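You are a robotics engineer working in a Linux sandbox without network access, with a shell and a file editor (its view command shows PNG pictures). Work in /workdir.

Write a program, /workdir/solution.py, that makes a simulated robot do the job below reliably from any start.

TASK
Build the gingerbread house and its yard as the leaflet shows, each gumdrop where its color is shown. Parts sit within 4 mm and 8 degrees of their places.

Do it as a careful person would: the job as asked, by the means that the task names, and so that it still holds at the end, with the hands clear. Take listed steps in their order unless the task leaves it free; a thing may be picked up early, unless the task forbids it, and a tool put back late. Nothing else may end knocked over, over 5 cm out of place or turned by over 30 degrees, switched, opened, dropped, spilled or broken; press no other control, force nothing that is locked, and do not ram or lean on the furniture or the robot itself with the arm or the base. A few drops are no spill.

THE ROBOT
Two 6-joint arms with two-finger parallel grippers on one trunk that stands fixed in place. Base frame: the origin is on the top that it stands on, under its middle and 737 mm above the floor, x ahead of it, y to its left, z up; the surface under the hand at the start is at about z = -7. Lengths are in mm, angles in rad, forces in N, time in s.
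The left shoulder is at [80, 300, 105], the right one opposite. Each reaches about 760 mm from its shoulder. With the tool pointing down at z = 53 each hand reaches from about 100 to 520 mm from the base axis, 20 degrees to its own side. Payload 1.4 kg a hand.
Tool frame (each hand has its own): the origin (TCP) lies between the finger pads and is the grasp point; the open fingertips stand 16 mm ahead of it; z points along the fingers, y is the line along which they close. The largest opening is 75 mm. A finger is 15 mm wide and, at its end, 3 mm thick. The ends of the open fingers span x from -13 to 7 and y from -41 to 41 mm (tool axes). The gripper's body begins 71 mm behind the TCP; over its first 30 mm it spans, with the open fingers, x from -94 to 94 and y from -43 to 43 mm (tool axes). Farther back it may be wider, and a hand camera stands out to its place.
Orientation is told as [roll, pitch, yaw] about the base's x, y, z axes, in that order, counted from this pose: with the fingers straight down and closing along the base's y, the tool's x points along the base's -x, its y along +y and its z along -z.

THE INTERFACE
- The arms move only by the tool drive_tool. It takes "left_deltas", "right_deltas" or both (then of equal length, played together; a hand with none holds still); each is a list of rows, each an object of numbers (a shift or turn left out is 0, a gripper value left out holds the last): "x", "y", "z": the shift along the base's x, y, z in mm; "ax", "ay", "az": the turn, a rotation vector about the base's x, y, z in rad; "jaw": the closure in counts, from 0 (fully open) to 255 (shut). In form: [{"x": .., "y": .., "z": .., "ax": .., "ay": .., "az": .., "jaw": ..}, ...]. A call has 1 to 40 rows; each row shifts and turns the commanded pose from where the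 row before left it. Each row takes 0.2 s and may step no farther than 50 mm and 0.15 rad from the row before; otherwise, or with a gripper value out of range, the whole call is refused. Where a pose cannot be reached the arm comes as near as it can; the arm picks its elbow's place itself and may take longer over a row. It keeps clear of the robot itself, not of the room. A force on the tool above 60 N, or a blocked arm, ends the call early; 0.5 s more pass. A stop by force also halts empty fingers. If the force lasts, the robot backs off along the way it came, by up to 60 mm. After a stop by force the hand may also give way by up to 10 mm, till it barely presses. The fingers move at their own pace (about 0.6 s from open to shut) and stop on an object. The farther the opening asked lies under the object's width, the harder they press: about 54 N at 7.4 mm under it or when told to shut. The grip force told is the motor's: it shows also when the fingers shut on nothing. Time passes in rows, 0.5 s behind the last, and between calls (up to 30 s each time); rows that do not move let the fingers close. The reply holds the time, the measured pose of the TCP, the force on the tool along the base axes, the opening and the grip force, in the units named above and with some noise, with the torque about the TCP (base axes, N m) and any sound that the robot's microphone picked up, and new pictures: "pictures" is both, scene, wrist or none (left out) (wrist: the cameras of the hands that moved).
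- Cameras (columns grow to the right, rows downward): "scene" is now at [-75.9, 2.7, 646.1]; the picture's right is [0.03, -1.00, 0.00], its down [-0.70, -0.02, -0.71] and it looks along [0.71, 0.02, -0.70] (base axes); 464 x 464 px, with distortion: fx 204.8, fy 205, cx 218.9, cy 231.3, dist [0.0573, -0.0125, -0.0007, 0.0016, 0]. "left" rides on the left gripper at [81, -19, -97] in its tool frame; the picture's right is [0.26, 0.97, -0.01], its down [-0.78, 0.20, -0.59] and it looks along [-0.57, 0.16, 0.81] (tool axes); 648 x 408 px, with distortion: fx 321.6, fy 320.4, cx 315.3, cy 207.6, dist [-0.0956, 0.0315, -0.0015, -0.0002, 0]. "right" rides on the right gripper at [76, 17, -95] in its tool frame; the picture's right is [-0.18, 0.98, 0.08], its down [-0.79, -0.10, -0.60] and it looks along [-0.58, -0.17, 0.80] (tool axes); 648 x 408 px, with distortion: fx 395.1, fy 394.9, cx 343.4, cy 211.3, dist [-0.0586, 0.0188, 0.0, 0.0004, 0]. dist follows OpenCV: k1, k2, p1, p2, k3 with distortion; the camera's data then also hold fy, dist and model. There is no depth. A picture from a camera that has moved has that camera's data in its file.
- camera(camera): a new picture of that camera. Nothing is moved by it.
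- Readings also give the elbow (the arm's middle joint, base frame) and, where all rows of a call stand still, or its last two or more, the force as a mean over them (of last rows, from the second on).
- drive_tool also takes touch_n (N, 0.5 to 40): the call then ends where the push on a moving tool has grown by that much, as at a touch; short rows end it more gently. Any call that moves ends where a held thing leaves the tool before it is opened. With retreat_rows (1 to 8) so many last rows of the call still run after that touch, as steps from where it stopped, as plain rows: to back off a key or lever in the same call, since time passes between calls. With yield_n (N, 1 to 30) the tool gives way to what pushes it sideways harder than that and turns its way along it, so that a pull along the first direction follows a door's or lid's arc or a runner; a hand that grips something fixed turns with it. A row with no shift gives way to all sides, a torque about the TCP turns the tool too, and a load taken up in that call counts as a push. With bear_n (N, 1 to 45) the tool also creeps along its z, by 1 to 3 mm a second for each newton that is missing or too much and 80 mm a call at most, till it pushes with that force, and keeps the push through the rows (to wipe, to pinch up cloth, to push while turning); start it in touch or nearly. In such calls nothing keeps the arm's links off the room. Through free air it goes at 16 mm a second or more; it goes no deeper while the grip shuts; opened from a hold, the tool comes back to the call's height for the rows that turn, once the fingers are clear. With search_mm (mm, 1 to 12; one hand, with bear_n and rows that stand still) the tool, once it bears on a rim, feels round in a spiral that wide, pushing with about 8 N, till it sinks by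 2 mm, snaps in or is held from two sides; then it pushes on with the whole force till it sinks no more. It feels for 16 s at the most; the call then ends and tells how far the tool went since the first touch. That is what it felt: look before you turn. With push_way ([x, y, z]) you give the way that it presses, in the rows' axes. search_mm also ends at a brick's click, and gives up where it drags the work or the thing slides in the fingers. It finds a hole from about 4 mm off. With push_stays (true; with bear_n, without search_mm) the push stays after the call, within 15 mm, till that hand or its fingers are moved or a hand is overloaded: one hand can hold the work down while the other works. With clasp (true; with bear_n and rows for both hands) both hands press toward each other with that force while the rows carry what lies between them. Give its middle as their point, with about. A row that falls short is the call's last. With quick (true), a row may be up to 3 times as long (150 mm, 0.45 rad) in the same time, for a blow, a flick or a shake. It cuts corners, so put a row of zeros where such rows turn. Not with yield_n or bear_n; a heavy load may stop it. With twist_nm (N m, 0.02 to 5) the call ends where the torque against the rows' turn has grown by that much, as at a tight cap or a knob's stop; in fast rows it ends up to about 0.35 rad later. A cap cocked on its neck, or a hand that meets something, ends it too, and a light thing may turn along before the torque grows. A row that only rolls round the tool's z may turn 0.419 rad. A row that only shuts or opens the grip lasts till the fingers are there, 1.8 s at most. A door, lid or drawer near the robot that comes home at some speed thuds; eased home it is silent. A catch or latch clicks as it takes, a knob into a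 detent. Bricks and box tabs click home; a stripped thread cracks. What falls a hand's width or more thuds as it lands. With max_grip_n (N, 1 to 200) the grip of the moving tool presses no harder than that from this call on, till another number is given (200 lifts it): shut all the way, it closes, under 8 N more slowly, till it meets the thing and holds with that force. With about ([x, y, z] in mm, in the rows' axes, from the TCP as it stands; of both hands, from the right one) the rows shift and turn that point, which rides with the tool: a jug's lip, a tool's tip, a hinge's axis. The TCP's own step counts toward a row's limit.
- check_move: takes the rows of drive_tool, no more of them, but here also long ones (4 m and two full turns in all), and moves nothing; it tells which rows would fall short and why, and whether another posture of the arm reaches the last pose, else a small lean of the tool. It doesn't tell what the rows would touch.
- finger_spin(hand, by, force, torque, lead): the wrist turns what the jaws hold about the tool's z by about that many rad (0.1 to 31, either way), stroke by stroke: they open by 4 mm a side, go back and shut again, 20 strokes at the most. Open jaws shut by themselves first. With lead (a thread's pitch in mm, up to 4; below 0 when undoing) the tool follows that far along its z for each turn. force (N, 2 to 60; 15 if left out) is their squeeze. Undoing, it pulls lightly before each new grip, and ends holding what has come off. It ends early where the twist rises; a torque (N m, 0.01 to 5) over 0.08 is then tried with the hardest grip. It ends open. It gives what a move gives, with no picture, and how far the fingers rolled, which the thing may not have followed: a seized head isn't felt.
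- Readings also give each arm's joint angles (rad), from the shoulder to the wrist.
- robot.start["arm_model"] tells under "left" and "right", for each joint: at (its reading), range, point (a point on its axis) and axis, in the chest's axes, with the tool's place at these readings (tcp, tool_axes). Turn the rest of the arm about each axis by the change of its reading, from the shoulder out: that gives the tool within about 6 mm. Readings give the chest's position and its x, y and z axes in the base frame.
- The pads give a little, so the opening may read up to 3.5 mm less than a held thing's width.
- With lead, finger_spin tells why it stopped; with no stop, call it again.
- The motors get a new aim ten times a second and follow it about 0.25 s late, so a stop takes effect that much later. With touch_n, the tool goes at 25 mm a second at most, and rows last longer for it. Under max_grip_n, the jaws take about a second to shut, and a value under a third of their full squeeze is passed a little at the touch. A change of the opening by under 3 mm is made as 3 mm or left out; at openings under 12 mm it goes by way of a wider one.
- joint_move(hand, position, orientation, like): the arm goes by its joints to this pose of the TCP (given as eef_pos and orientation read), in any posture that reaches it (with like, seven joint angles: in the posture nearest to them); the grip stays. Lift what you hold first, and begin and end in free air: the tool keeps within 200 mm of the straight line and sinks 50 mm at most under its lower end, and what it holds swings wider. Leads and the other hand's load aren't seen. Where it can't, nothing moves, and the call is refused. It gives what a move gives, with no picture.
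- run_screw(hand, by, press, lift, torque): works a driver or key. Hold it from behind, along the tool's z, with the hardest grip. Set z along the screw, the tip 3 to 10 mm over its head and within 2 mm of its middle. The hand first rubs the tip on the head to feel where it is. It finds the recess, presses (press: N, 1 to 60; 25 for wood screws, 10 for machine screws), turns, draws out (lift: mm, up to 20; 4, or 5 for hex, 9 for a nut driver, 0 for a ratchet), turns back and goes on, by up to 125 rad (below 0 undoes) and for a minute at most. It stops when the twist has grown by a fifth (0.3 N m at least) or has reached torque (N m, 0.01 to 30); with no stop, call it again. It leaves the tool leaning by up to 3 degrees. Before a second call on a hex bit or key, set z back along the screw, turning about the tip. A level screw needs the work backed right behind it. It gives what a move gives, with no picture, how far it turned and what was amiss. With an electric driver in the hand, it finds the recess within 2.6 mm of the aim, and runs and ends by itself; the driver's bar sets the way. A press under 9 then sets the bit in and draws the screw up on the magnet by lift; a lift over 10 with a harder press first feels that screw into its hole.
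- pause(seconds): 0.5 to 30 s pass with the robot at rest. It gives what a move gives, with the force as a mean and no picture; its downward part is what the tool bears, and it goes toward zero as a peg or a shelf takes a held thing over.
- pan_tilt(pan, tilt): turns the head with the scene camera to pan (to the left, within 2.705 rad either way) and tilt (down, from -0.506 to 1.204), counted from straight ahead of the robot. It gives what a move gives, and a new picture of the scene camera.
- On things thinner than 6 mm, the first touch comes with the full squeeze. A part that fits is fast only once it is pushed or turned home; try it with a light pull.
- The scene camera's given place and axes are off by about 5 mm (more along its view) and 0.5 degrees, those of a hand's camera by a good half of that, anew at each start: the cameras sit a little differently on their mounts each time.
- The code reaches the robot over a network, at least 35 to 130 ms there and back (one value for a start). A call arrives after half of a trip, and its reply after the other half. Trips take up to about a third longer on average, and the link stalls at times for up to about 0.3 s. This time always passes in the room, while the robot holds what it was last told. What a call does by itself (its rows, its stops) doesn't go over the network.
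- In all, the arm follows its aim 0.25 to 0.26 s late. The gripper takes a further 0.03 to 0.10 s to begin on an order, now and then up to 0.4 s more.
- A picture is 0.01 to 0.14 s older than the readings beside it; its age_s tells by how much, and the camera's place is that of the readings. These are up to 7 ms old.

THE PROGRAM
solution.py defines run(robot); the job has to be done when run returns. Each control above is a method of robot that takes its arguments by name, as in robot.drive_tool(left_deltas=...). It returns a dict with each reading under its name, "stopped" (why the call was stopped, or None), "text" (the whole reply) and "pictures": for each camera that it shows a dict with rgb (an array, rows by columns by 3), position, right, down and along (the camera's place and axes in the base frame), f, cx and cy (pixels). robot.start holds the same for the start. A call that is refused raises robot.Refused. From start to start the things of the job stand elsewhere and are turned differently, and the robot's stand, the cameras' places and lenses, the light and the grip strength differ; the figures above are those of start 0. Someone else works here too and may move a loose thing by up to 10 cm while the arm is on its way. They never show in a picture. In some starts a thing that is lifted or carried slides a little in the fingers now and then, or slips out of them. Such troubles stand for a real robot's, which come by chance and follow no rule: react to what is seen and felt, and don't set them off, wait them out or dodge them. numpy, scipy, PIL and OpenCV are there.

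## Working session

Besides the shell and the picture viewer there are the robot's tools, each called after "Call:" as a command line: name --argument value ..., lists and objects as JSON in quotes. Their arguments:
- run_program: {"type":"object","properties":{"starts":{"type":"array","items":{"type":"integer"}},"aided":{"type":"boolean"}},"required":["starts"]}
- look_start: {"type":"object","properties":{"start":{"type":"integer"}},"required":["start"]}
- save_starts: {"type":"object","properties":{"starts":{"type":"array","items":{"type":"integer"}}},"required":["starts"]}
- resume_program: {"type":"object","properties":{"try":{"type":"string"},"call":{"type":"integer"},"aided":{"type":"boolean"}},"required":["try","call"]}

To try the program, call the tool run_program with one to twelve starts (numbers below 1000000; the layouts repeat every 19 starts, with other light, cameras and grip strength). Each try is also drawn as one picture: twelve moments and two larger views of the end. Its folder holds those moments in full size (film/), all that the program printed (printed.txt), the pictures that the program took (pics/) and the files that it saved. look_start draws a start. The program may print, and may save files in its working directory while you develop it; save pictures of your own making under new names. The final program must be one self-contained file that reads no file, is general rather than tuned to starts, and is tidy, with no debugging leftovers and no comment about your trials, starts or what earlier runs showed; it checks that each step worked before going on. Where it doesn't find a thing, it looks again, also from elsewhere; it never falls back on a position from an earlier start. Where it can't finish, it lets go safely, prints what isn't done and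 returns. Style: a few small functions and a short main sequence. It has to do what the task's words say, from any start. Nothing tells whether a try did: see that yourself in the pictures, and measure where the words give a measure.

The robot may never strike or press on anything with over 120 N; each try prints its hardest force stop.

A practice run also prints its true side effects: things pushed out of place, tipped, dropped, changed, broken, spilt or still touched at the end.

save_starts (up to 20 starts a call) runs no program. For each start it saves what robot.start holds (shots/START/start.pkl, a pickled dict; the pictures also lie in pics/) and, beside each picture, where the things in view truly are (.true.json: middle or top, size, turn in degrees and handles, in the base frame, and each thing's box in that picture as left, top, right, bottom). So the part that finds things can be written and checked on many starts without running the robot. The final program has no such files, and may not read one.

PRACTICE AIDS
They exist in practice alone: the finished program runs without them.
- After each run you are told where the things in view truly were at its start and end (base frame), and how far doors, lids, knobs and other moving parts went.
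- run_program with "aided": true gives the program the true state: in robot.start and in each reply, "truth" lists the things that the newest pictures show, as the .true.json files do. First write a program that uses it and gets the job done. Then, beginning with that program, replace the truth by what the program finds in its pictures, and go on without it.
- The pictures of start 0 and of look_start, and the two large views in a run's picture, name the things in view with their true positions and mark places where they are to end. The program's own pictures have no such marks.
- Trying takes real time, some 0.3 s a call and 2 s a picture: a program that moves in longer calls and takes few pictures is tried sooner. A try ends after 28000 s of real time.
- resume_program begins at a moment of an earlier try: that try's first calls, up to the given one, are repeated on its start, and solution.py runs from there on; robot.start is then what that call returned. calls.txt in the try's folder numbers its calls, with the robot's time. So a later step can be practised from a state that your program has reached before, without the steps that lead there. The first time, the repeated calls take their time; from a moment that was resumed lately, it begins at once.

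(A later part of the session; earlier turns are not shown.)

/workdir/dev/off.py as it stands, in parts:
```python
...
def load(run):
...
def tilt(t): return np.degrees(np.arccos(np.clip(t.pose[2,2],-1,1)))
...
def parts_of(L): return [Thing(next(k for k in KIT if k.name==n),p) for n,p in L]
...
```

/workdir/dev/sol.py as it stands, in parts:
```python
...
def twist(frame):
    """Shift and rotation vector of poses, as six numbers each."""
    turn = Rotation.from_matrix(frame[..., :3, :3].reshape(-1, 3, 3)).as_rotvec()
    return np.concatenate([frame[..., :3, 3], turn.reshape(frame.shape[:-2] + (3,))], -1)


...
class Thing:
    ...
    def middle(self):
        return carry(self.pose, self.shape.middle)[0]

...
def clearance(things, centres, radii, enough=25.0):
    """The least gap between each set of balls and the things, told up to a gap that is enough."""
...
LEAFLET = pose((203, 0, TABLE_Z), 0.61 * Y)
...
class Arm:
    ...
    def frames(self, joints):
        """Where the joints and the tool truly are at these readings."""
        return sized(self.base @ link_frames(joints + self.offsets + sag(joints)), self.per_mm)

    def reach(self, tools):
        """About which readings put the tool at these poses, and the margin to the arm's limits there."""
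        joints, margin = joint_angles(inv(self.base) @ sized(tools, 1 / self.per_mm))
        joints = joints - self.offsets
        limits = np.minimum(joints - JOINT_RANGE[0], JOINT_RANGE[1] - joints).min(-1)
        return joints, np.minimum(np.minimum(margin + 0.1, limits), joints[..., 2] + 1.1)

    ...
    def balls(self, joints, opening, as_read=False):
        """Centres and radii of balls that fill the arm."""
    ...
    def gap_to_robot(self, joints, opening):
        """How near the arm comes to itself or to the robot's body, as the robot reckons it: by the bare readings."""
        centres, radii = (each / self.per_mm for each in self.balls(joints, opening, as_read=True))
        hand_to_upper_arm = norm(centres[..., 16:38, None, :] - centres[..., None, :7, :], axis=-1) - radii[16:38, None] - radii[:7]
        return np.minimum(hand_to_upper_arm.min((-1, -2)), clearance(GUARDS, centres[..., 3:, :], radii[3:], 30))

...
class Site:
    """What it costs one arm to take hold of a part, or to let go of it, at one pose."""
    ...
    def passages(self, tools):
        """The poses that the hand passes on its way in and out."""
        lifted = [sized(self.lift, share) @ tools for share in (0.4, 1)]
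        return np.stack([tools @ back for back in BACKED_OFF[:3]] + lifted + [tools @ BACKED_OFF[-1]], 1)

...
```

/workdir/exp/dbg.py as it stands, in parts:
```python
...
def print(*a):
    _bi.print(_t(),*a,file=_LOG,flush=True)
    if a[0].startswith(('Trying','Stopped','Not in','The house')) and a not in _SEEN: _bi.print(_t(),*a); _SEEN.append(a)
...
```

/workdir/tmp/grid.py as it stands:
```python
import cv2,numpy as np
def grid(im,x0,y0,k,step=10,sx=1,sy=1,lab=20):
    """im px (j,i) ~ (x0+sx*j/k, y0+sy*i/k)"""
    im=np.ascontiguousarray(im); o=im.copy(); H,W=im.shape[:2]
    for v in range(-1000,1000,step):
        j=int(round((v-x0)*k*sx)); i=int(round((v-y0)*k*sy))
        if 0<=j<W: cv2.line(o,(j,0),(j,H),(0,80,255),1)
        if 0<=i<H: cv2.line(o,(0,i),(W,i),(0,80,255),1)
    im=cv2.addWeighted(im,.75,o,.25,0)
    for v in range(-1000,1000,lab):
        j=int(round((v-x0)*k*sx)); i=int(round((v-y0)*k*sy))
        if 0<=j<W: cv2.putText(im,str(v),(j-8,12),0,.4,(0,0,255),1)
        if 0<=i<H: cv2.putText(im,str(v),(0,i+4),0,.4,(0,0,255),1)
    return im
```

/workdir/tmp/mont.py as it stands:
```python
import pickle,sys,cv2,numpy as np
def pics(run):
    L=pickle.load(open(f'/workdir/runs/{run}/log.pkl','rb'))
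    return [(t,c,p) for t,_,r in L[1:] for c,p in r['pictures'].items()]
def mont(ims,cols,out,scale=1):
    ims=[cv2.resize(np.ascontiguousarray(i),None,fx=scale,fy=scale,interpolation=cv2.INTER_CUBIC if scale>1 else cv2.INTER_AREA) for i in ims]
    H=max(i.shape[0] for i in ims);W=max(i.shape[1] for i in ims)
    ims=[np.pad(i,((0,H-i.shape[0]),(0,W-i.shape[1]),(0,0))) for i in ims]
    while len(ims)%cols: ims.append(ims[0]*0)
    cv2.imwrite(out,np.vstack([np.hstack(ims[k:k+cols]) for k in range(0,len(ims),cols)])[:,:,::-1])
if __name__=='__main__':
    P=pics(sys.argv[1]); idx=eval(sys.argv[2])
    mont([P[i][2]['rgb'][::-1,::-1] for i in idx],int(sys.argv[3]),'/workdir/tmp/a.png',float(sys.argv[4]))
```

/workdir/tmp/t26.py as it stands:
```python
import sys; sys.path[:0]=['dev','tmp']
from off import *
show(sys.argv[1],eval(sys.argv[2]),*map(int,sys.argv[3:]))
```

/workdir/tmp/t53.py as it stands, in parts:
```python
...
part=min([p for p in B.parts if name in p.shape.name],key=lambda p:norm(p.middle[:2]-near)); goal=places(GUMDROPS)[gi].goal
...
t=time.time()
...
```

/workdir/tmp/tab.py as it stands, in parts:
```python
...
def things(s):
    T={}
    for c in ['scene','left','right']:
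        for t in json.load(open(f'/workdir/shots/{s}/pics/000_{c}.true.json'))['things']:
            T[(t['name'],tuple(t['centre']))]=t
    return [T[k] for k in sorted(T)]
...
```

```bash
cd /workdir && cat src/70_plan.py src/60_bench.py
```

```text
# ---------------------------------------------------------------- planning how to hold a part

# Points of a finger's pad in the tool's frame, the share by which the fingers open, and a cost for holding a part so.
PADS = np.array([(-3, 0, 5, 1, 0), (-2, 0, 9, 1, 0.1), (-1.5, 0, 12, 1, 0.3), (-1.5, 0, 14, 1, 0.7), (2.5, 0, 13.5, 1, 0.8),
                 (-6.5, 0, 13.5, 1, 0.8), (-1.5, 0, 14, 0.6, 1.1), (3.5, 0, 14.5, 0.6, 1.5), (-7, 0, 14.5, 0.6, 1.5)])
BACKED_OFF = pose(np.outer((0, 12, 24, 32, 40), -Z))


class Holds:
    """All the ways in which the fingers can hold one kind of part.

    A pinch is: its point, the way across the part (degrees about z, from x, and out of level),
    the width there, how much wider the fingers may open, and a cost. The entry is the depth of the part's seat."""

    def __init__(self, symmetry, force, entry, pinches):
        self.symmetries, self.force, self.entry = turned(Z, np.arange(symmetry) * 2 * np.pi / symmetry), force, entry
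        flips = (-90, 90) if symmetry == 2 else [90]
        pinch, pad, flip, tilt = np.int32(grid(range(len(pinches)), range(len(PADS)), flips, range(-180, 180, 10))).T
        pinches, pads = np.array(pinches, float)[pinch], PADS[pad]
        across, slant, self.widths, wider, costs = pinches.T[3:]
        turns = turned(Z, np.radians(across + flip)) @ turned(X, np.radians(slant)) @ turned(Y, np.radians(tilt))
        self.tools = pose(pinches[:, :3]) @ turns @ FINGERS_DOWN @ pose(-pads[:, :3])
        self.openings, self.costs = self.widths + wider * pads[:, 3], costs + pads[:, 4]


def faces(*points):
    return [(0, y, z, 0, 0, 6, 11, y / 60) for y, z in points]


def top_and_bottom(height, x=0, slant=90):
    return [(x, 0, height / 2, 0, side * slant, height, 8, 8.5 - slant / 20) for side in (1, -1)]


HOLDS = {GABLE: Holds(2, 13, 8, faces((0, 88), (20, 76), (53, 50)) + [(0, 53.15, 46, 90, 0, 21.1, 4, 4)]),
         WALL: Holds(2, 13, 72, faces((0, 56), (15, 56)) + [(0, 51.05, 22, 90, 0, 13.5, 4, 4)] + top_and_bottom(63.6)),
         FENCE: Holds(2, 13, 8, faces((0, 20), (13.65, 20)) + [(0, 0, 18, 90, 0, 63.6, 8, 4)] + top_and_bottom(30.8)),
         TREE: Holds(2, 13, 8, faces((0, 52), (0, 42)) + [(0, 0, 33, 90, 0, 32.6, 10, 4)]),
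         ROOF: Holds(2, 6, 7, [(0, 0, 13, across, 0, 18.2, 11, 0) for across in range(0, 180, 15)] + [(0, 0, 3, 90, 0, 53.8, 10, 8)]),
         RIDGE: Holds(2, 9, 11, [(x, 0, 6, 90, 0, 21, 10, x / 60) for x in (0, 20)] + top_and_bottom(8.7, 20)),
         CHIMNEY: Holds(24, 3, 13, [(0, 0, z, 0, 0, 18.7, 11, 0) for z in (24, 30)]),
         PUMPKIN: Holds(24, 2.5, 5, [(0, 0, 10.5, 0, slant, 28, 10, abs(slant) / 12) for slant in (0, -15, 15)]),
         **dict.fromkeys(GUMDROPS.values(), Holds(24, 2, 5, [(0, 0, 10, 0, 0, 15.5, 10, 0)] + top_and_bottom(18.5, slant=74)))}


def backed_off(arm, tool):
    """The pose from which the hand comes in to a hold; it lies nearer where the arm is at its limits."""
    poses = tool @ BACKED_OFF
    return poses[2 + (arm.reach(poses[3:])[1] > 0.03).sum()]


class Site:
    """What it costs one arm to take hold of a part, or to let go of it, at one pose."""

    def __init__(self, bench, arm, part, frame):
        other = bench.other(arm)
        self.arm, self.holds, self.things = arm, HOLDS[part.shape], bench.scenery(part) + [other.as_thing(other.parked)]
        self.frames, lifts = frame @ self.holds.symmetries, pose(np.outer(np.arange(25, 121, 5), Z))
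        self.lift = lifts[clearance(self.things, carry(lifts @ frame, part.shape.skin[:300, :3]), 0, 10).argmax()]
        base = carry(frame, part.shape.edges[:, :3])[:, 2].min()
        if base < ground(frame[:3, 3]) + 6:
            self.things.append(Thing(Block((-25, -25, -20), (25, 25, 0)), pose((*frame[:2, 3], base))))
        self.things.append(Thing(part.shape, frame))
        tools = self.frames @ self.holds.tools[:, None]
        self.costs, downward = np.full(tools.shape[:2], np.inf), tools[..., 2, 2] < -0.25
        joints, margins = arm.reach(self.passages(tools[downward]))
        self.costs[downward] = (barred(margins[:, :-1].min(1) < 0.025) + 0.03 / margins.min(1).clip(0.025)
                                + 1 + tools[downward][:, 2, 2] + arm.reluctance(joints[:, 1]))
        self.checked = np.isinf(self.costs)

    def passages(self, tools):
        """The poses that the hand passes on its way in and out."""
        lifted = [sized(self.lift, share) @ tools for share in (0.4, 1)]
        return np.stack([tools @ back for back in BACKED_OFF[:3]] + lifted + [tools @ BACKED_OFF[-1]], 1)

    def full_costs(self, rows):
        """The least cost of each of these holds, with what it adds that things stand near or in the camera's way."""
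        which, turns = np.nonzero(~self.checked[rows])
        if len(which):
            joints = self.arm.joints_for(self.passages(self.frames[turns] @ self.holds.tools[rows[which]]))
            openings = np.c_[self.holds.openings, self.holds.widths + 1][rows[which]].repeat((joints.shape[1], 1), 1)
            centres, radii = self.arm.balls(np.hstack([joints, joints[:, :1]]), openings)
            gaps = np.minimum(clearance(self.things[:-1], centres[..., 3:, :], 1.25 * radii[3:], 8).min(1),
                              clearance(self.things[-1:], centres[:, :3], radii, 8).min(1) * 2)
            gaps = np.minimum(gaps, self.arm.gap_to_robot(joints, openings[:, :1]).min(1) / 3 - 1)
            self.costs[rows[which], turns] += barred(gaps < -1) + np.interp(gaps, (-1, 0.5, 1.5, 3, 8), (7, 1.5, 0.65, 0.25, 0))
            eyes = (self.arm.frames(joints[:, 1])[:, 6] @ self.arm.mount)[:, :3, 3]
            sight = np.linspace(self.things[-1].middle + 10 * Z, eyes, 12, axis=1)[:, 1:]
            self.costs[rows[which], turns] += ramp(clearance(self.things[:-1], sight, 0, 10), 9, 3)
            self.checked[rows] = True
        return self.costs[rows].min(1)


def plan_leg(start, end):
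    """The best hold for taking a part from one site to another; its cost is infinite if there is none."""
    holds = start.holds
    rough = start.costs.min(1) + end.costs.min(1)
    best, cost = cheapest(holds.costs + rough, lambda rows: start.full_costs(rows) + end.full_costs(rows) - rough[rows])
    if best is None:
        return SimpleNamespace(cost=cost)
    turn = holds.symmetries[start.costs[best].argmin()]
    return SimpleNamespace(arm=start.arm, hold=turn @ holds.tools[best], width=holds.widths[best], opening=holds.openings[best],
                           end=end.frames[end.costs[best].argmin()] @ inv(turn), lifts=(start.lift, end.lift), cost=cost)


def stages(bench, part, count=600):
    """Poses in which the part can stand on a free, level spot beside the cake board; the freest come first."""
    spots = RANDOM.uniform((-200, -400, 0), (180, 400, 0), (count, 3))
    frames = pose(spots + np.outer(ground(spots), Z)) @ turned(Z, RANDOM.uniform(0, 2 * np.pi, count))
    under = ground(carry(frames, grid(*zip(part.shape.low - 12, part.shape.high + 12))))
    gaps = clearance(bench.scenery(part)[2:], carry(frames, part.shape.skin[:150, :3]), 0, 40)
    usable = (np.ptp(under, axis=1) == 0) & (gaps > 12)
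    return frames[usable][np.argsort((abs(spots[:, 1]) / 12 - under[:, 0] / 2 - gaps + RANDOM.uniform(0, 30, count))[usable])]


def grounded(shape, frame):
    """The pose, shifted so that the shape rests on the origin."""
    return pose(-carry(frame, shape.middle)[0] * (X + Y) - carry(frame, shape.edges[:, :3]).min(0) * Z) @ frame


def righting(part):
    """The least turn, as a rotation vector, that brings a part to stand or to lie flat."""
    ups = (part.pose @ HOLDS[part.shape].symmetries @ inv(part.shape.stances[:2, None]))[..., :3, 2].reshape(-1, 3)
    up = ups[ups[:, 2].argmax()]
    return unit(np.cross(up, Z)) * np.arccos(up[2].clip(-1, 1))


def plan_move(bench, part, goal):
    """The next leg of a part's way: to its goal or, where that is awkward, to a spot where it can be taken anew.

    A gumdrop that lies is set down leaning, so that it tips onto its base. Where no whole way is found,
    a part is set down nearer to a stance, and the way goes on from how it then rests."""
    def sites(frame):
        return [Site(bench, arm, part, frame) for arm in bench.arms]

    def best_leg(starts, ends):
        return min(map(plan_leg, starts, ends), key=lambda leg: leg.cost)

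    starts, ends, spots = sites(part.pose), sites(goal), stages(bench, part)
    stance = min(part.shape.stances[:2], key=lambda each: abs(each[2, 2] - part.pose[2, 2]))
    lies = stance[2, 2] < 0.5
    lean = pose(4 * Z, 0.5 * Y) if lies and part.shape in GUMDROPS.values() else np.eye(4)
    # Detours: how the part is set down, how it then rests, where it goes next (if not to its goal), and a cost.
    detours = [(stage @ lean, stage, None, 0) for stage in spots[:30] if part.shape is not CHIMNEY]
    if lies:
        detours += [(stage @ stance, stage @ stance, stage @ lean if lean[2, 3] else None, 3) for stage in spots[:20]]
    best = best_leg(starts, ends)
    least = best.cost - 1
    for tried, (down, rest, onward, extra) in enumerate(detours):
        if least < 1.5 + 0.25 * tried:
            break
        middles = sites(rest)
        later = best_leg(middles, ends if onward is None else sites(onward)).cost + extra
        if later < least:
            first = best_leg(starts, middles if np.allclose(down, rest) else sites(down))
            if first.cost + later < least:
                best, least = first, first.cost + later
    for share, stage in zip(np.linspace(1, 0, 60), itertools.cycle(spots)):
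        if np.isinf(best.cost):
            turn = pose(turn=RANDOM.normal(share * righting(part), 0.15))
            best = best_leg(starts, sites(stage @ grounded(part.shape, turn @ part.pose)))
    if np.isinf(best.cost):
        raise Trouble(f"no hand can take the {part.shape.name} to its place")
    return best


# ---------------------------------------------------------------- moving about and looking

def viewpoints(count=12000):
    """Ways to look at a point: the hand's turn, the point's direction from the camera, a factor on the distance."""
    pitch, side, roll, farther = RANDOM.uniform((-1.5, -1.1, -2, -0.3), (0.4, 1.1, 2, 0.5), (count, 4)).T
    spots = RANDOM.choice(unit(grid((-0.38, 0.38), [-0.16], [1])), count)
    return turned(Y, pitch) @ turned(X, side) @ turned(Z, roll) @ FINGERS_DOWN, spots, np.exp(farther)


HAND_TURNS, SPOTS, FARTHER = viewpoints()
WAYS = (turned(Z, 2.4 * np.arange(150)) @ turned(Y, np.arccos(np.linspace(-1, 0, 150))))[:, :3, 2]

LOW_DETOURS = sorted(grid((0, -50, -100, -160), [0], (0, 20, 45, 75, 110, 150)), key=lambda shift: shift[2] - shift[0] / 5)


def stopovers(arm, start, goal):
    """Stops between two readings: none, then those that take a load low round the work, then ever higher ones."""
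    ends = np.array([start, goal])
    yield ends[:0]
    for shift, shares in itertools.product(LOW_DETOURS[1:] if arm.held else (), ((0, 1), (0.2, 0.7), (0.5, 0.85))):
        tools = pose(shift) @ arm.frames(start + np.outer(shares, goal - start))[:, 6]
        if arm.reach(tools)[1].min() > 0.04:
            yield arm.joints_for(tools)
    for shares, scatter in ((grid(*[(0, 0.15, 0.35, 0.65, 1)] * 2)[1:], 0), (RANDOM.uniform(0, 1, (150, 2)), 0.15)):
        for share in sorted(shares, key=sum):
            stops = ends + share[:, None] * ((0, -0.2, -0.25, -0.3, 0, 0) - ends) * (0, 1, 1, 1, 0.5, 0)
            yield RANDOM.normal(stops, scatter).clip(*JOINT_RANGE + [[0.02], [-0.02]])[share > 0]


class Bench:
    """The two arms and all that is known to stand round them."""

    def __init__(self, robot):
        cake_pose = find_cake(View(robot.start["pictures"]["scene"]))
        self.arms = [Arm(robot, side, cake_pose) for side in ("left", "right")]
        self.parts, self.avoided = [], []
        beads = [Thing(Balls(each[:, :3] + (each[0, 4] - each[0, 3]) * Z, each[:, 3])) for each in BEADS]
        self.fixtures = [Thing(Block(low, high)) for low, high in FIXTURES + RACKS + ROOM_WALLS]
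        self.fixtures += [Thing(Block((-3, -240, -20), (150, 250, 330)), LEAFLET)] + beads
        self.cake = [self.fixtures[2]] + beads

    def rebase(self, shift):
        """Reckon everything from the cake board's new place, after it has slid with what stands on it."""
        for arm in self.arms:
            arm.base = sized(inv(shift), 1 / arm.per_mm) @ arm.base
        for thing in self.fixtures + [part for part in self.parts if ground(part.middle) < 0]:
            if thing not in self.cake:
                thing.pose = inv(shift) @ thing.pose

    def other(self, arm):
        return self.arms[arm is self.arms[0]]

    def others(self, part):
        return [each for each in self.parts if each is not part]

    def scenery(self, part):
        """All that stands still while a part is moved."""
        return self.fixtures + self.avoided + self.others(part)

    @contextmanager
    def avoiding(self, things):
        """Keep clear of these things too, for a while."""
        self.avoided = things
        try:
            yield
        finally:
            self.avoided = []

    def gaps(self, arm, joints):
        """How near the arm comes to anything, itself included, at each of these readings."""
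        (centres, radii), other = arm.body(joints), self.other(arm)
        things = self.scenery(arm.held) + [other.as_thing(other.joints, 1.3)]
        return np.minimum(clearance(things, centres[..., 3:, :], radii[3:]), arm.gap_to_robot(joints, arm.opening))

    def route(self, arm, start, goal):
        """The stops of a short way between two readings that keeps clear of everything."""
        for stops in stopovers(arm, start, goal):
            way = np.r_[[start], stops, [goal]]
            path = np.vstack([np.linspace(a, b, int(abs(b - a).max() / 0.03) + 3) for a, b in zip(way, way[1:])])
            gaps, spots = self.gaps(arm, path), arm.frames(path)[:, 6, :3, 3]
            needed = (gaps[[0, -1]] - 2 + 0.1 * cdist(spots, spots[[0, -1]])).min(1).clip(max=20 if arm.held else 16)
            if (gaps >= needed).all():
                return way[1:]
        if start is arm.parked or goal is arm.parked:
            raise Trouble(f"the {arm.side} arm has no free way")
        return np.r_[self.route(arm, start, arm.parked), self.route(arm, arm.parked, goal)]

    def travel(self, arm, goal):
        arm.meant = goal
        for _ in range(2):
            if arm.swing_through(self.route(arm, arm.joints, goal), 0.6 if arm.held else 1):
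                return arm.trim(0.3)
        raise Trouble(f"the {arm.side} arm was stopped on its way")

    def picture(self, arm):
        view = arm.picture()
        for corners in itertools.chain(*(each.hulls() for each in self.arms)):
            view.cover(corners)
        return view

    def viewpoint(self, arm, point, distance, dislike):
        """The readings from which to look at a point; dislike is a cost for each of the ways."""
        turns = turned(Z, np.arctan2(*(point - arm.base[:3, 3] * arm.per_mm)[1::-1])) @ HAND_TURNS
        cameras = turns @ arm.mount
        ways = np.einsum("nij,nj->ni", cameras[:, :3, :3], SPOTS)
        joints, margin = arm.reach(pose(point - ways * distance * FARTHER[:, None] - cameras[:, :3, 3]) @ turns)
        costs = (dislike[(ways @ WAYS.T).argmax(1)] + abs(np.log(FARTHER))
                 + 0.03 * abs(joints - arm.joints).sum(1) + arm.reluctance(joints) + barred(margin < 0.06))
        best = cheapest(costs, lambda chosen: barred(self.gaps(arm, joints[chosen]) < 20))[0]
        if best is None:
            raise Trouble(f"the {arm.side} arm has no place to look from")
        return joints[best]

    def look(self, arm, point, distance, dislike):
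        self.travel(arm, self.viewpoint(arm, point, distance, dislike))
        return self.picture(arm)

    def park(self, arm):
        if abs(arm.joints - arm.parked).max() > 0.1:
            self.travel(arm, arm.parked)

    def nearest_arm(self, point):
        """The arm that stands nearest to a point, with the other one out of its way."""
        arm = min(self.arms, key=lambda each: norm(each.base[:3, 3] * each.per_mm - point))
        self.park(self.other(arm))
        return arm
```

```bash
cd /workdir && export OMP_NUM_THREADS=1; cat tmp/t53.py; python3 - <<'E'
import sys; sys.path[:0]=['dev','tmp']
from off import *
B,S,V=load('049_start123')
for c in (103,149,362,381):
    s=[s for s in S if s['call']==c][0]
    print(c,[(t.shape.name,t.middle.round(0).tolist(),round(tilt(t)),round(np.degrees(twist(t.pose)[5]))) for t in parts_of(s['parts']) if t.middle[1]>-50])
print([(s['call'],s['tag']) for s in S if 140<s['call']<190 or 370<s['call']<400])
E
grep "INSPECT \(fence\|tree\|wall\)" runs/049_start123/log.txt; python3 tmp/t26.py 049_start123 "list(range(144,150))+list(range(376,382))" 1 0 2
```

```text
import sys; sys.path[:0]=['dev','tmp']
from off import *
run,call,name,gi=sys.argv[1],int(sys.argv[2]),sys.argv[3],int(sys.argv[4]); near=np.array(eval(sys.argv[5]))
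B,S,V=load(run); B.parts=parts_of([s for s in S if s['call']>=call][0]['parts'])
for a in B.arms: a.joints=a.parked
part=min([p for p in B.parts if name in p.shape.name],key=lambda p:norm(p.middle[:2]-near)); goal=places(GUMDROPS)[gi].goal
print(part.pose, [a.base[:3,3] for a in B.arms]); H=HOLDS[part.shape]
for a in B.arms:
    s,e=Site(B,a,part,part.pose),Site(B,a,part,goal)
    f=np.isfinite(s.costs.min(1)); g=np.isfinite(e.costs.min(1)); print(a.side,'reach',f.sum(),g.sum(),(f&g).sum(),'lifts',s.lift[2,3],e.lift[2,3])
    if f.any(): c=s.full_costs(np.flatnonzero(f)); print('  start',np.isfinite(c).sum(),c.min())
    if (f&g).any(): r=np.flatnonzero(f&g); print('  both',s.full_costs(r).min(),e.full_costs(r).min())
t=time.time()
try: l=plan_move(B,part,goal); print(l.arm.side,l.cost,l.width,l.end[:3].ravel())
except Trouble as e: print(e)
print(time.time()-t)
103 [('tree', [-41.0, 365.0, 28.0], 0, -13), ('gable', [72.0, 231.0, 45.0], 0, 0), ('gable', [138.0, 230.0, 45.0], 0, -179), ('wall', [-16.0, 233.0, 24.0], 0, -179), ('wall', [-50.0, 222.0, 24.0], 0, 179), ('tree', [5.0, 356.0, 26.0], 0, -5), ('fence', [91.0, 362.0, 9.0], 0, -165), ('fence', [138.0, 364.0, 9.0], 0, 179)]
149 [('tree', [-41.0, 365.0, 28.0], 0, -13), ('gable', [70.0, -0.0, 53.0], 0, 180), ('gable', [138.0, 230.0, 45.0], 0, -179), ('wall', [-16.0, 233.0, 24.0], 0, -179), ('wall', [-50.0, 222.0, 24.0], 0, 179), ('tree', [5.0, 356.0, 26.0], 0, -5), ('fence', [91.0, 362.0, 9.0], 0, -165), ('fence', [138.0, 364.0, 9.0], 0, 179)]
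362 [('tree', [-41.0, 365.0, 28.0], 0, -13), ('gable', [70.0, -0.0, 53.0], 0, 180), ('wall', [-16.0, 233.0, 24.0], 0, -179), ('wall', [-50.0, 222.0, 24.0], 0, 179), ('tree', [5.0, 356.0, 26.0], 0, -5), ('fence', [91.0, 362.0, 9.0], 0, -165), ('fence', [138.0, 364.0, 9.0], 0, 179), ('gable', [141.0, 231.0, 44.0], 0, 0)]
381 [('tree', [-41.0, 365.0, 28.0], 0, -13), ('gable', [70.0, -0.0, 53.0], 0, 180), ('wall', [-16.0, 233.0, 24.0], 0, -179), ('wall', [-50.0, 222.0, 24.0], 0, 179), ('tree', [5.0, 356.0, 26.0], 0, -5), ('fence', [91.0, 362.0, 9.0], 0, -165), ('fence', [138.0, 364.0, 9.0], 0, 179), ('gable', [141.0, 231.0, 45.0], 0, 0)]
[(141, 'put gable'), (145, 'follow'), (147, 'inspect gable'), (149, 'inspect gable'), (152, 'follow'), (154, 'check'), (156, 'check'), (159, 'check'), (161, 'check'), (164, 'follow'), (166, 'inspect gable'), (168, 'inspect gable'), (171, 'follow'), (173, 'check'), (175, 'check'), (178, 'check'), (180, 'check'), (183, 'follow'), (185, 'inspect gable'), (187, 'inspect gable'), (372, 'check'), (374, 'check'), (377, 'follow'), (379, 'inspect gable'), (381, 'inspect gable'), (389, 'take gable')]
[422] INSPECT wall [-48.3 223.9  22.5] moved 2.6 tilt 0 q0.48 m0.57
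[490] INSPECT wall [-14.7 233.1  22.1] moved 2.5 tilt 0 q0.47 m0.74
[740] INSPECT fence [ 91.9 362.5   8.4] moved 1.0 tilt 0 q0.47 m0.66
[797] INSPECT fence [138.5 365.4   8.2] moved 1.5 tilt 0 q0.43 m0.42
[845] INSPECT tree [  4.7 355.9  27.3] moved 0.9 tilt 0 q0.44 m0.48
[891] INSPECT tree [-40.5 364.9  26.9] moved 0.9 tilt 0 q0.46 m0.62
[940] INSPECT tree [-175.   -44.    14.2] moved 1.9 tilt 0 q0.41 m0.54
```

View /workdir/tmp/a.png

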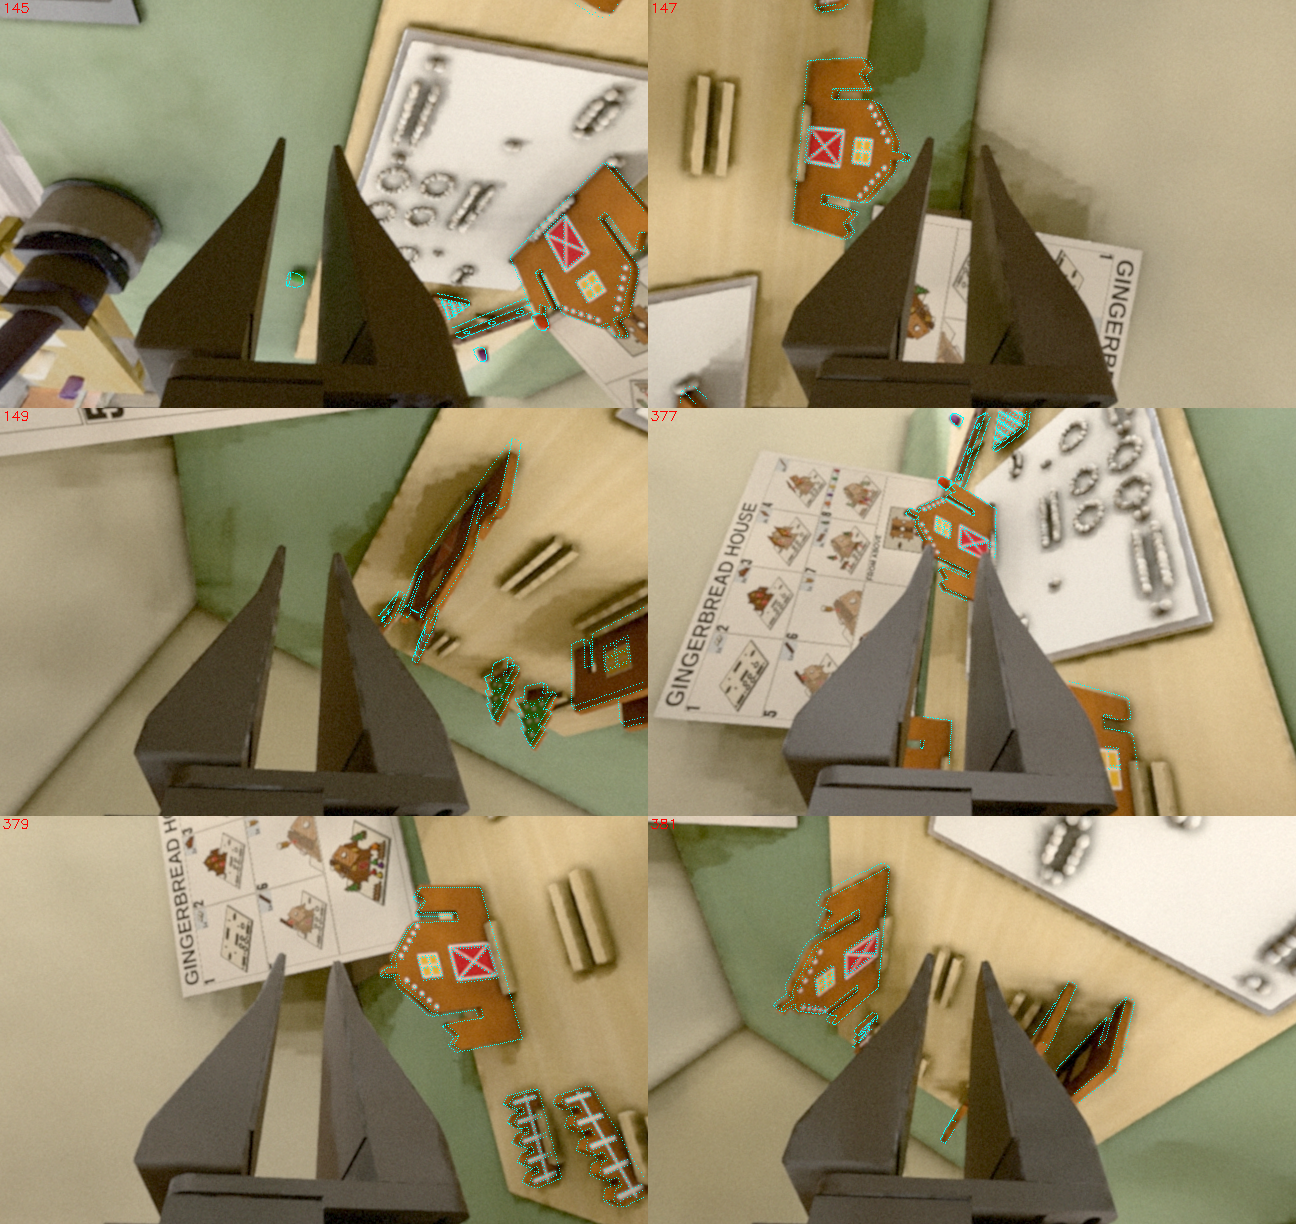

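```bash
cd /workdir && export OMP_NUM_THREADS=1; cat >> tmp/t53.py <<'E'
if len(sys.argv)>6:
    a=B.arms[0]; s=Site(B,a,part,part.pose); print('lift',s.lift[2,3]); print(LEAFLET)
    tools=s.frames@H.tools[:,None]; dn=tools[...,2,2]<-0.25
    j,m=a.reach(s.passages(tools[dn])); T=tools[dn]
    order=np.argsort(-m[:,:-1].min(1))
    for i in order[:400:12]:
        c,r=a.balls(j[i],np.full(6,17.))
        g=[clearance([t],c[...,3:,:],1.25*r[3:],30).min() for t in s.things[:-1]]
        print(T[i,:3,3].round(),T[i,:3,2],m[i],int(np.argmin(g)),'%.0f'%min(g),'self %.0f'%clearance(s.things[-1:],c[:3],r,8).min(),'robot %.0f'%a.gap_to_robot(j[i],17).min())
E
python3 tmp/t53.py 049_start123 362 gable 1 141,231 x; grep -n "LEAFLET\|ROOM_WALLS\|^FIXTURES\|^RACKS\|^STOCK" src/3*.py | cut -c1-250; grep -h "INSPECT gable" runs/04[6-9]*/log.txt runs/050*/log.txt | sed 's/.*gable \[ *//' | awk '{printf "%d,%d ",$1,$2}'
```

```text
[[  1.    -0.    -0.   141.43]
 [  0.     1.    -0.   230.99]
 [  0.     0.     1.    -8.9 ]
 [  0.     0.     0.     1.  ]] [array([-330.92,  209.86,   90.3 ]), array([-260.97, -391.33,   90.09])]
left reach 128 921 127 lifts 25.0 25.0
  start 0 inf
  both inf 0.9319782166501382
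right reach 9 537 9 lifts 25.0 25.0
  start 0 inf
  both inf inf
no hand can take the gable to its place
4.586210250854492
lift 25.0
[[  0.82   0.     0.57 203.  ]
 [  0.     1.     0.     0.  ]
 [ -0.57   0.     0.82 -20.  ]
 [  0.     0.     0.     1.  ]]
[127. 178.  44.] [ 0.65  0.   -0.76] [1.12 1.14 1.15 1.1  1.06 1.12] 56 -17 self -2 robot 30
[135. 284.  39.] [ 0.65  0.   -0.76] [1.07 1.08 1.09 1.04 1.   1.11] 56 -16 self -3 robot 30
[133. 178.  49.] [ 0.77  0.   -0.64] [1.02 0.99 0.97 1.04 1.08 0.95] 56 -21 self -2 robot 30
[128. 178.  46.] [ 0.5   0.   -0.86] [0.87 0.87 0.85 0.84 0.79 0.81] 56 6 self -2 robot 30
[133. 178.  48.] [ 0.5   0.   -0.86] [0.84 0.84 0.83 0.81 0.76 0.79] 56 10 self -2 robot 30
[135. 284.  44.] [ 0.5   0.   -0.86] [0.81 0.81 0.82 0.78 0.74 0.79] 56 6 self -2 robot 30
[135. 284.  36.] [ 0.94  0.   -0.34] [0.68 0.64 0.6  0.7  0.72 0.55] 1 -37 self -2 robot 30
[125. 284.  35.] [ 0.94  0.   -0.34] [0.64 0.6  0.56 0.65 0.68 0.51] 1 -37 self -2 robot 30
[136. 178.  48.] [ 0.35  0.   -0.94] [0.55 0.54 0.52 0.52 0.47 0.47] 15 26 self -2 robot 30
[138. 178.  41.] [ 0.18  0.   -0.98] [0.26 0.22 0.17 0.21 0.14 0.11] 15 21 self -4 robot 30
[137. 284.  51.] [ 0.18  0.   -0.98] [0.19 0.15 0.1  0.14 0.06 0.02] 15 27 self -2 robot 30
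[141. 281.  53.] [ 0.    0.34 -0.94] [ 0.12  0.07  0.01  0.08  0.01 -0.08] 0 30 self -4 robot 30
[141. 281.  55.] [ 0.    0.34 -0.94] [ 0.11  0.06 -0.    0.07 -0.   -0.09] 0 30 self -3 robot 30
[141. 280.  57.] [ 0.    0.64 -0.77] [ 0.1   0.04 -0.02  0.06  0.   -0.11] 15 26 self -10 robot 30
[141. 283.  55.] [ 0.    0.17 -0.98] [ 0.08  0.03 -0.03  0.04 -0.04 -0.13] 0 30 self 5 robot 30
[141. 270.  47.] [ 0.    0.64 -0.77] [ 0.08  0.02 -0.05  0.03 -0.04 -0.15] 15 27 self -5 robot 30
[141. 280.  55.] [ 0.    0.5  -0.87] [ 0.07  0.01 -0.05  0.02 -0.06 -0.15] 0 30 self 5 robot 30
[141. 183.  54.] [ 0.   -0.17 -0.98] [ 0.06 -0.   -0.06  0.01 -0.07 -0.17] 0 30 self 4 robot 30
[141. 183.  49.] [ 0.01 -0.34 -0.94] [ 0.06 -0.   -0.07  0.01 -0.07 -0.17] 0 30 self 5 robot 30
[141. 176.  53.] [ 0.  0. -1.] [ 0.05 -0.01 -0.08 -0.   -0.08 -0.19] 0 30 self 5 robot 30
[141. 189.  52.] [ 0.01 -0.34 -0.94] [ 0.04 -0.02 -0.09 -0.01 -0.1  -0.2 ] 15 30 self 5 robot 30
[141. 189.  52.] [ 0.01 -0.34 -0.94] [ 0.03 -0.03 -0.09 -0.02 -0.1  -0.21] 15 30 self 5 robot 30
[141. 180.  55.] [ 0.01 -0.34 -0.94] [ 0.03 -0.03 -0.1  -0.02 -0.11 -0.22] 0 30 self 5 robot 30
[141. 183.  43.] [ 0.01 -0.64 -0.77] [ 0.02 -0.05 -0.12 -0.03 -0.1  -0.23] 60 12 self -8 robot 30
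[141. 177.  56.] [ 0.   -0.17 -0.98] [ 0.02 -0.04 -0.12 -0.03 -0.13 -0.27] 0 30 self 5 robot 30
[141. 185.  47.] [ 0.01 -0.64 -0.77] [-0.   -0.07 -0.14 -0.05 -0.13 -0.27] 60 14 self -5 robot 30
[141. 182.  56.] [ 0.01 -0.64 -0.77] [-0.01 -0.08 -0.16 -0.05 -0.12 -0.29] 15 24 self -11 robot 30
[141. 277.  47.] [-0.    0.87 -0.5 ] [-0.02 -0.09 -0.17 -0.04 -0.09 -0.29] 1 -9 self -21 robot 30
[141. 288.  53.] [ 0.   -0.17 -0.98] [-0.03 -0.1  -0.18 -0.09 -0.19 -0.35] 0 30 self 5 robot 30
[141. 273.  49.] [-0.    0.87 -0.5 ] [-0.05 -0.12 -0.2  -0.08 -0.13 -0.34] 1 -7 self -16 robot 30
[141. 172.  52.] [ 0.    0.34 -0.94] [-0.05 -0.12 -0.22 -0.11 -0.21 -0.37] 0 30 self 5 robot 30
[141. 248.  81.] [ 0.    0.34 -0.94] [-0.06 -0.14 -0.23 -0.12 -0.23 -0.38] 0 30 self 5 robot 30
[141. 176.  56.] [ 0.    0.34 -0.94] [-0.07 -0.14 -0.24 -0.12 -0.24 -0.38] 0 30 self 5 robot 30
[138. 178.  42.] [ 0.  0. -1.] [-0.23 -0.23 -0.25 -0.23 -0.25 -0.27] 15 18 self -6 robot 30
src/35_kit.py:8:ROOM_WALLS = [((-700, 540, -20), (900, 700, 900)), ((350, -900, -20), (800, 700, 900))]
src/35_kit.py:9:FIXTURES = [((-600, -900, -200), (600, 900, -20)), ((-125, -424, -50), (193, 424, -8)), ((-110.7, -130, -50), (110.7, 130, 0))]
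src/35_kit.py:10:RACKS = ([((x + side - 3, near, -20), (x + side + 3, far, 4)) for x, side in grid((-64, 4.5, 71.5, 138.5), (-6.5, 6.5))
src/35_kit.py:14:STOCK = [((-150, 125, -20), (200, 480, 100)), ((-200, -520, -20), (220, 0, 35))]
src/35_kit.py:15:LEAFLET = pose((203, 0, TABLE_Z), 0.61 * Y)
56,219 158,229 72,231 140,231 87,223 151,212 72,231 127,242 119,219 72,231 115,240 53,247 115,239 54,247 119,219 70,232 71,230 139,231 72,231 125,227 156,222 55,240 74,230 135,231 136,230 140,231 140,229 141,230 140,230 141,230 140,230 140,229 141,231 141,230 139,230 51,220 140,231 56,241 138,229 116,240 53,247 73,231 121,231 126,236 52,243 120,211 73,231 72,215 123,221 72,231 120,223 56,240 159,224 51,220 140,231 
```

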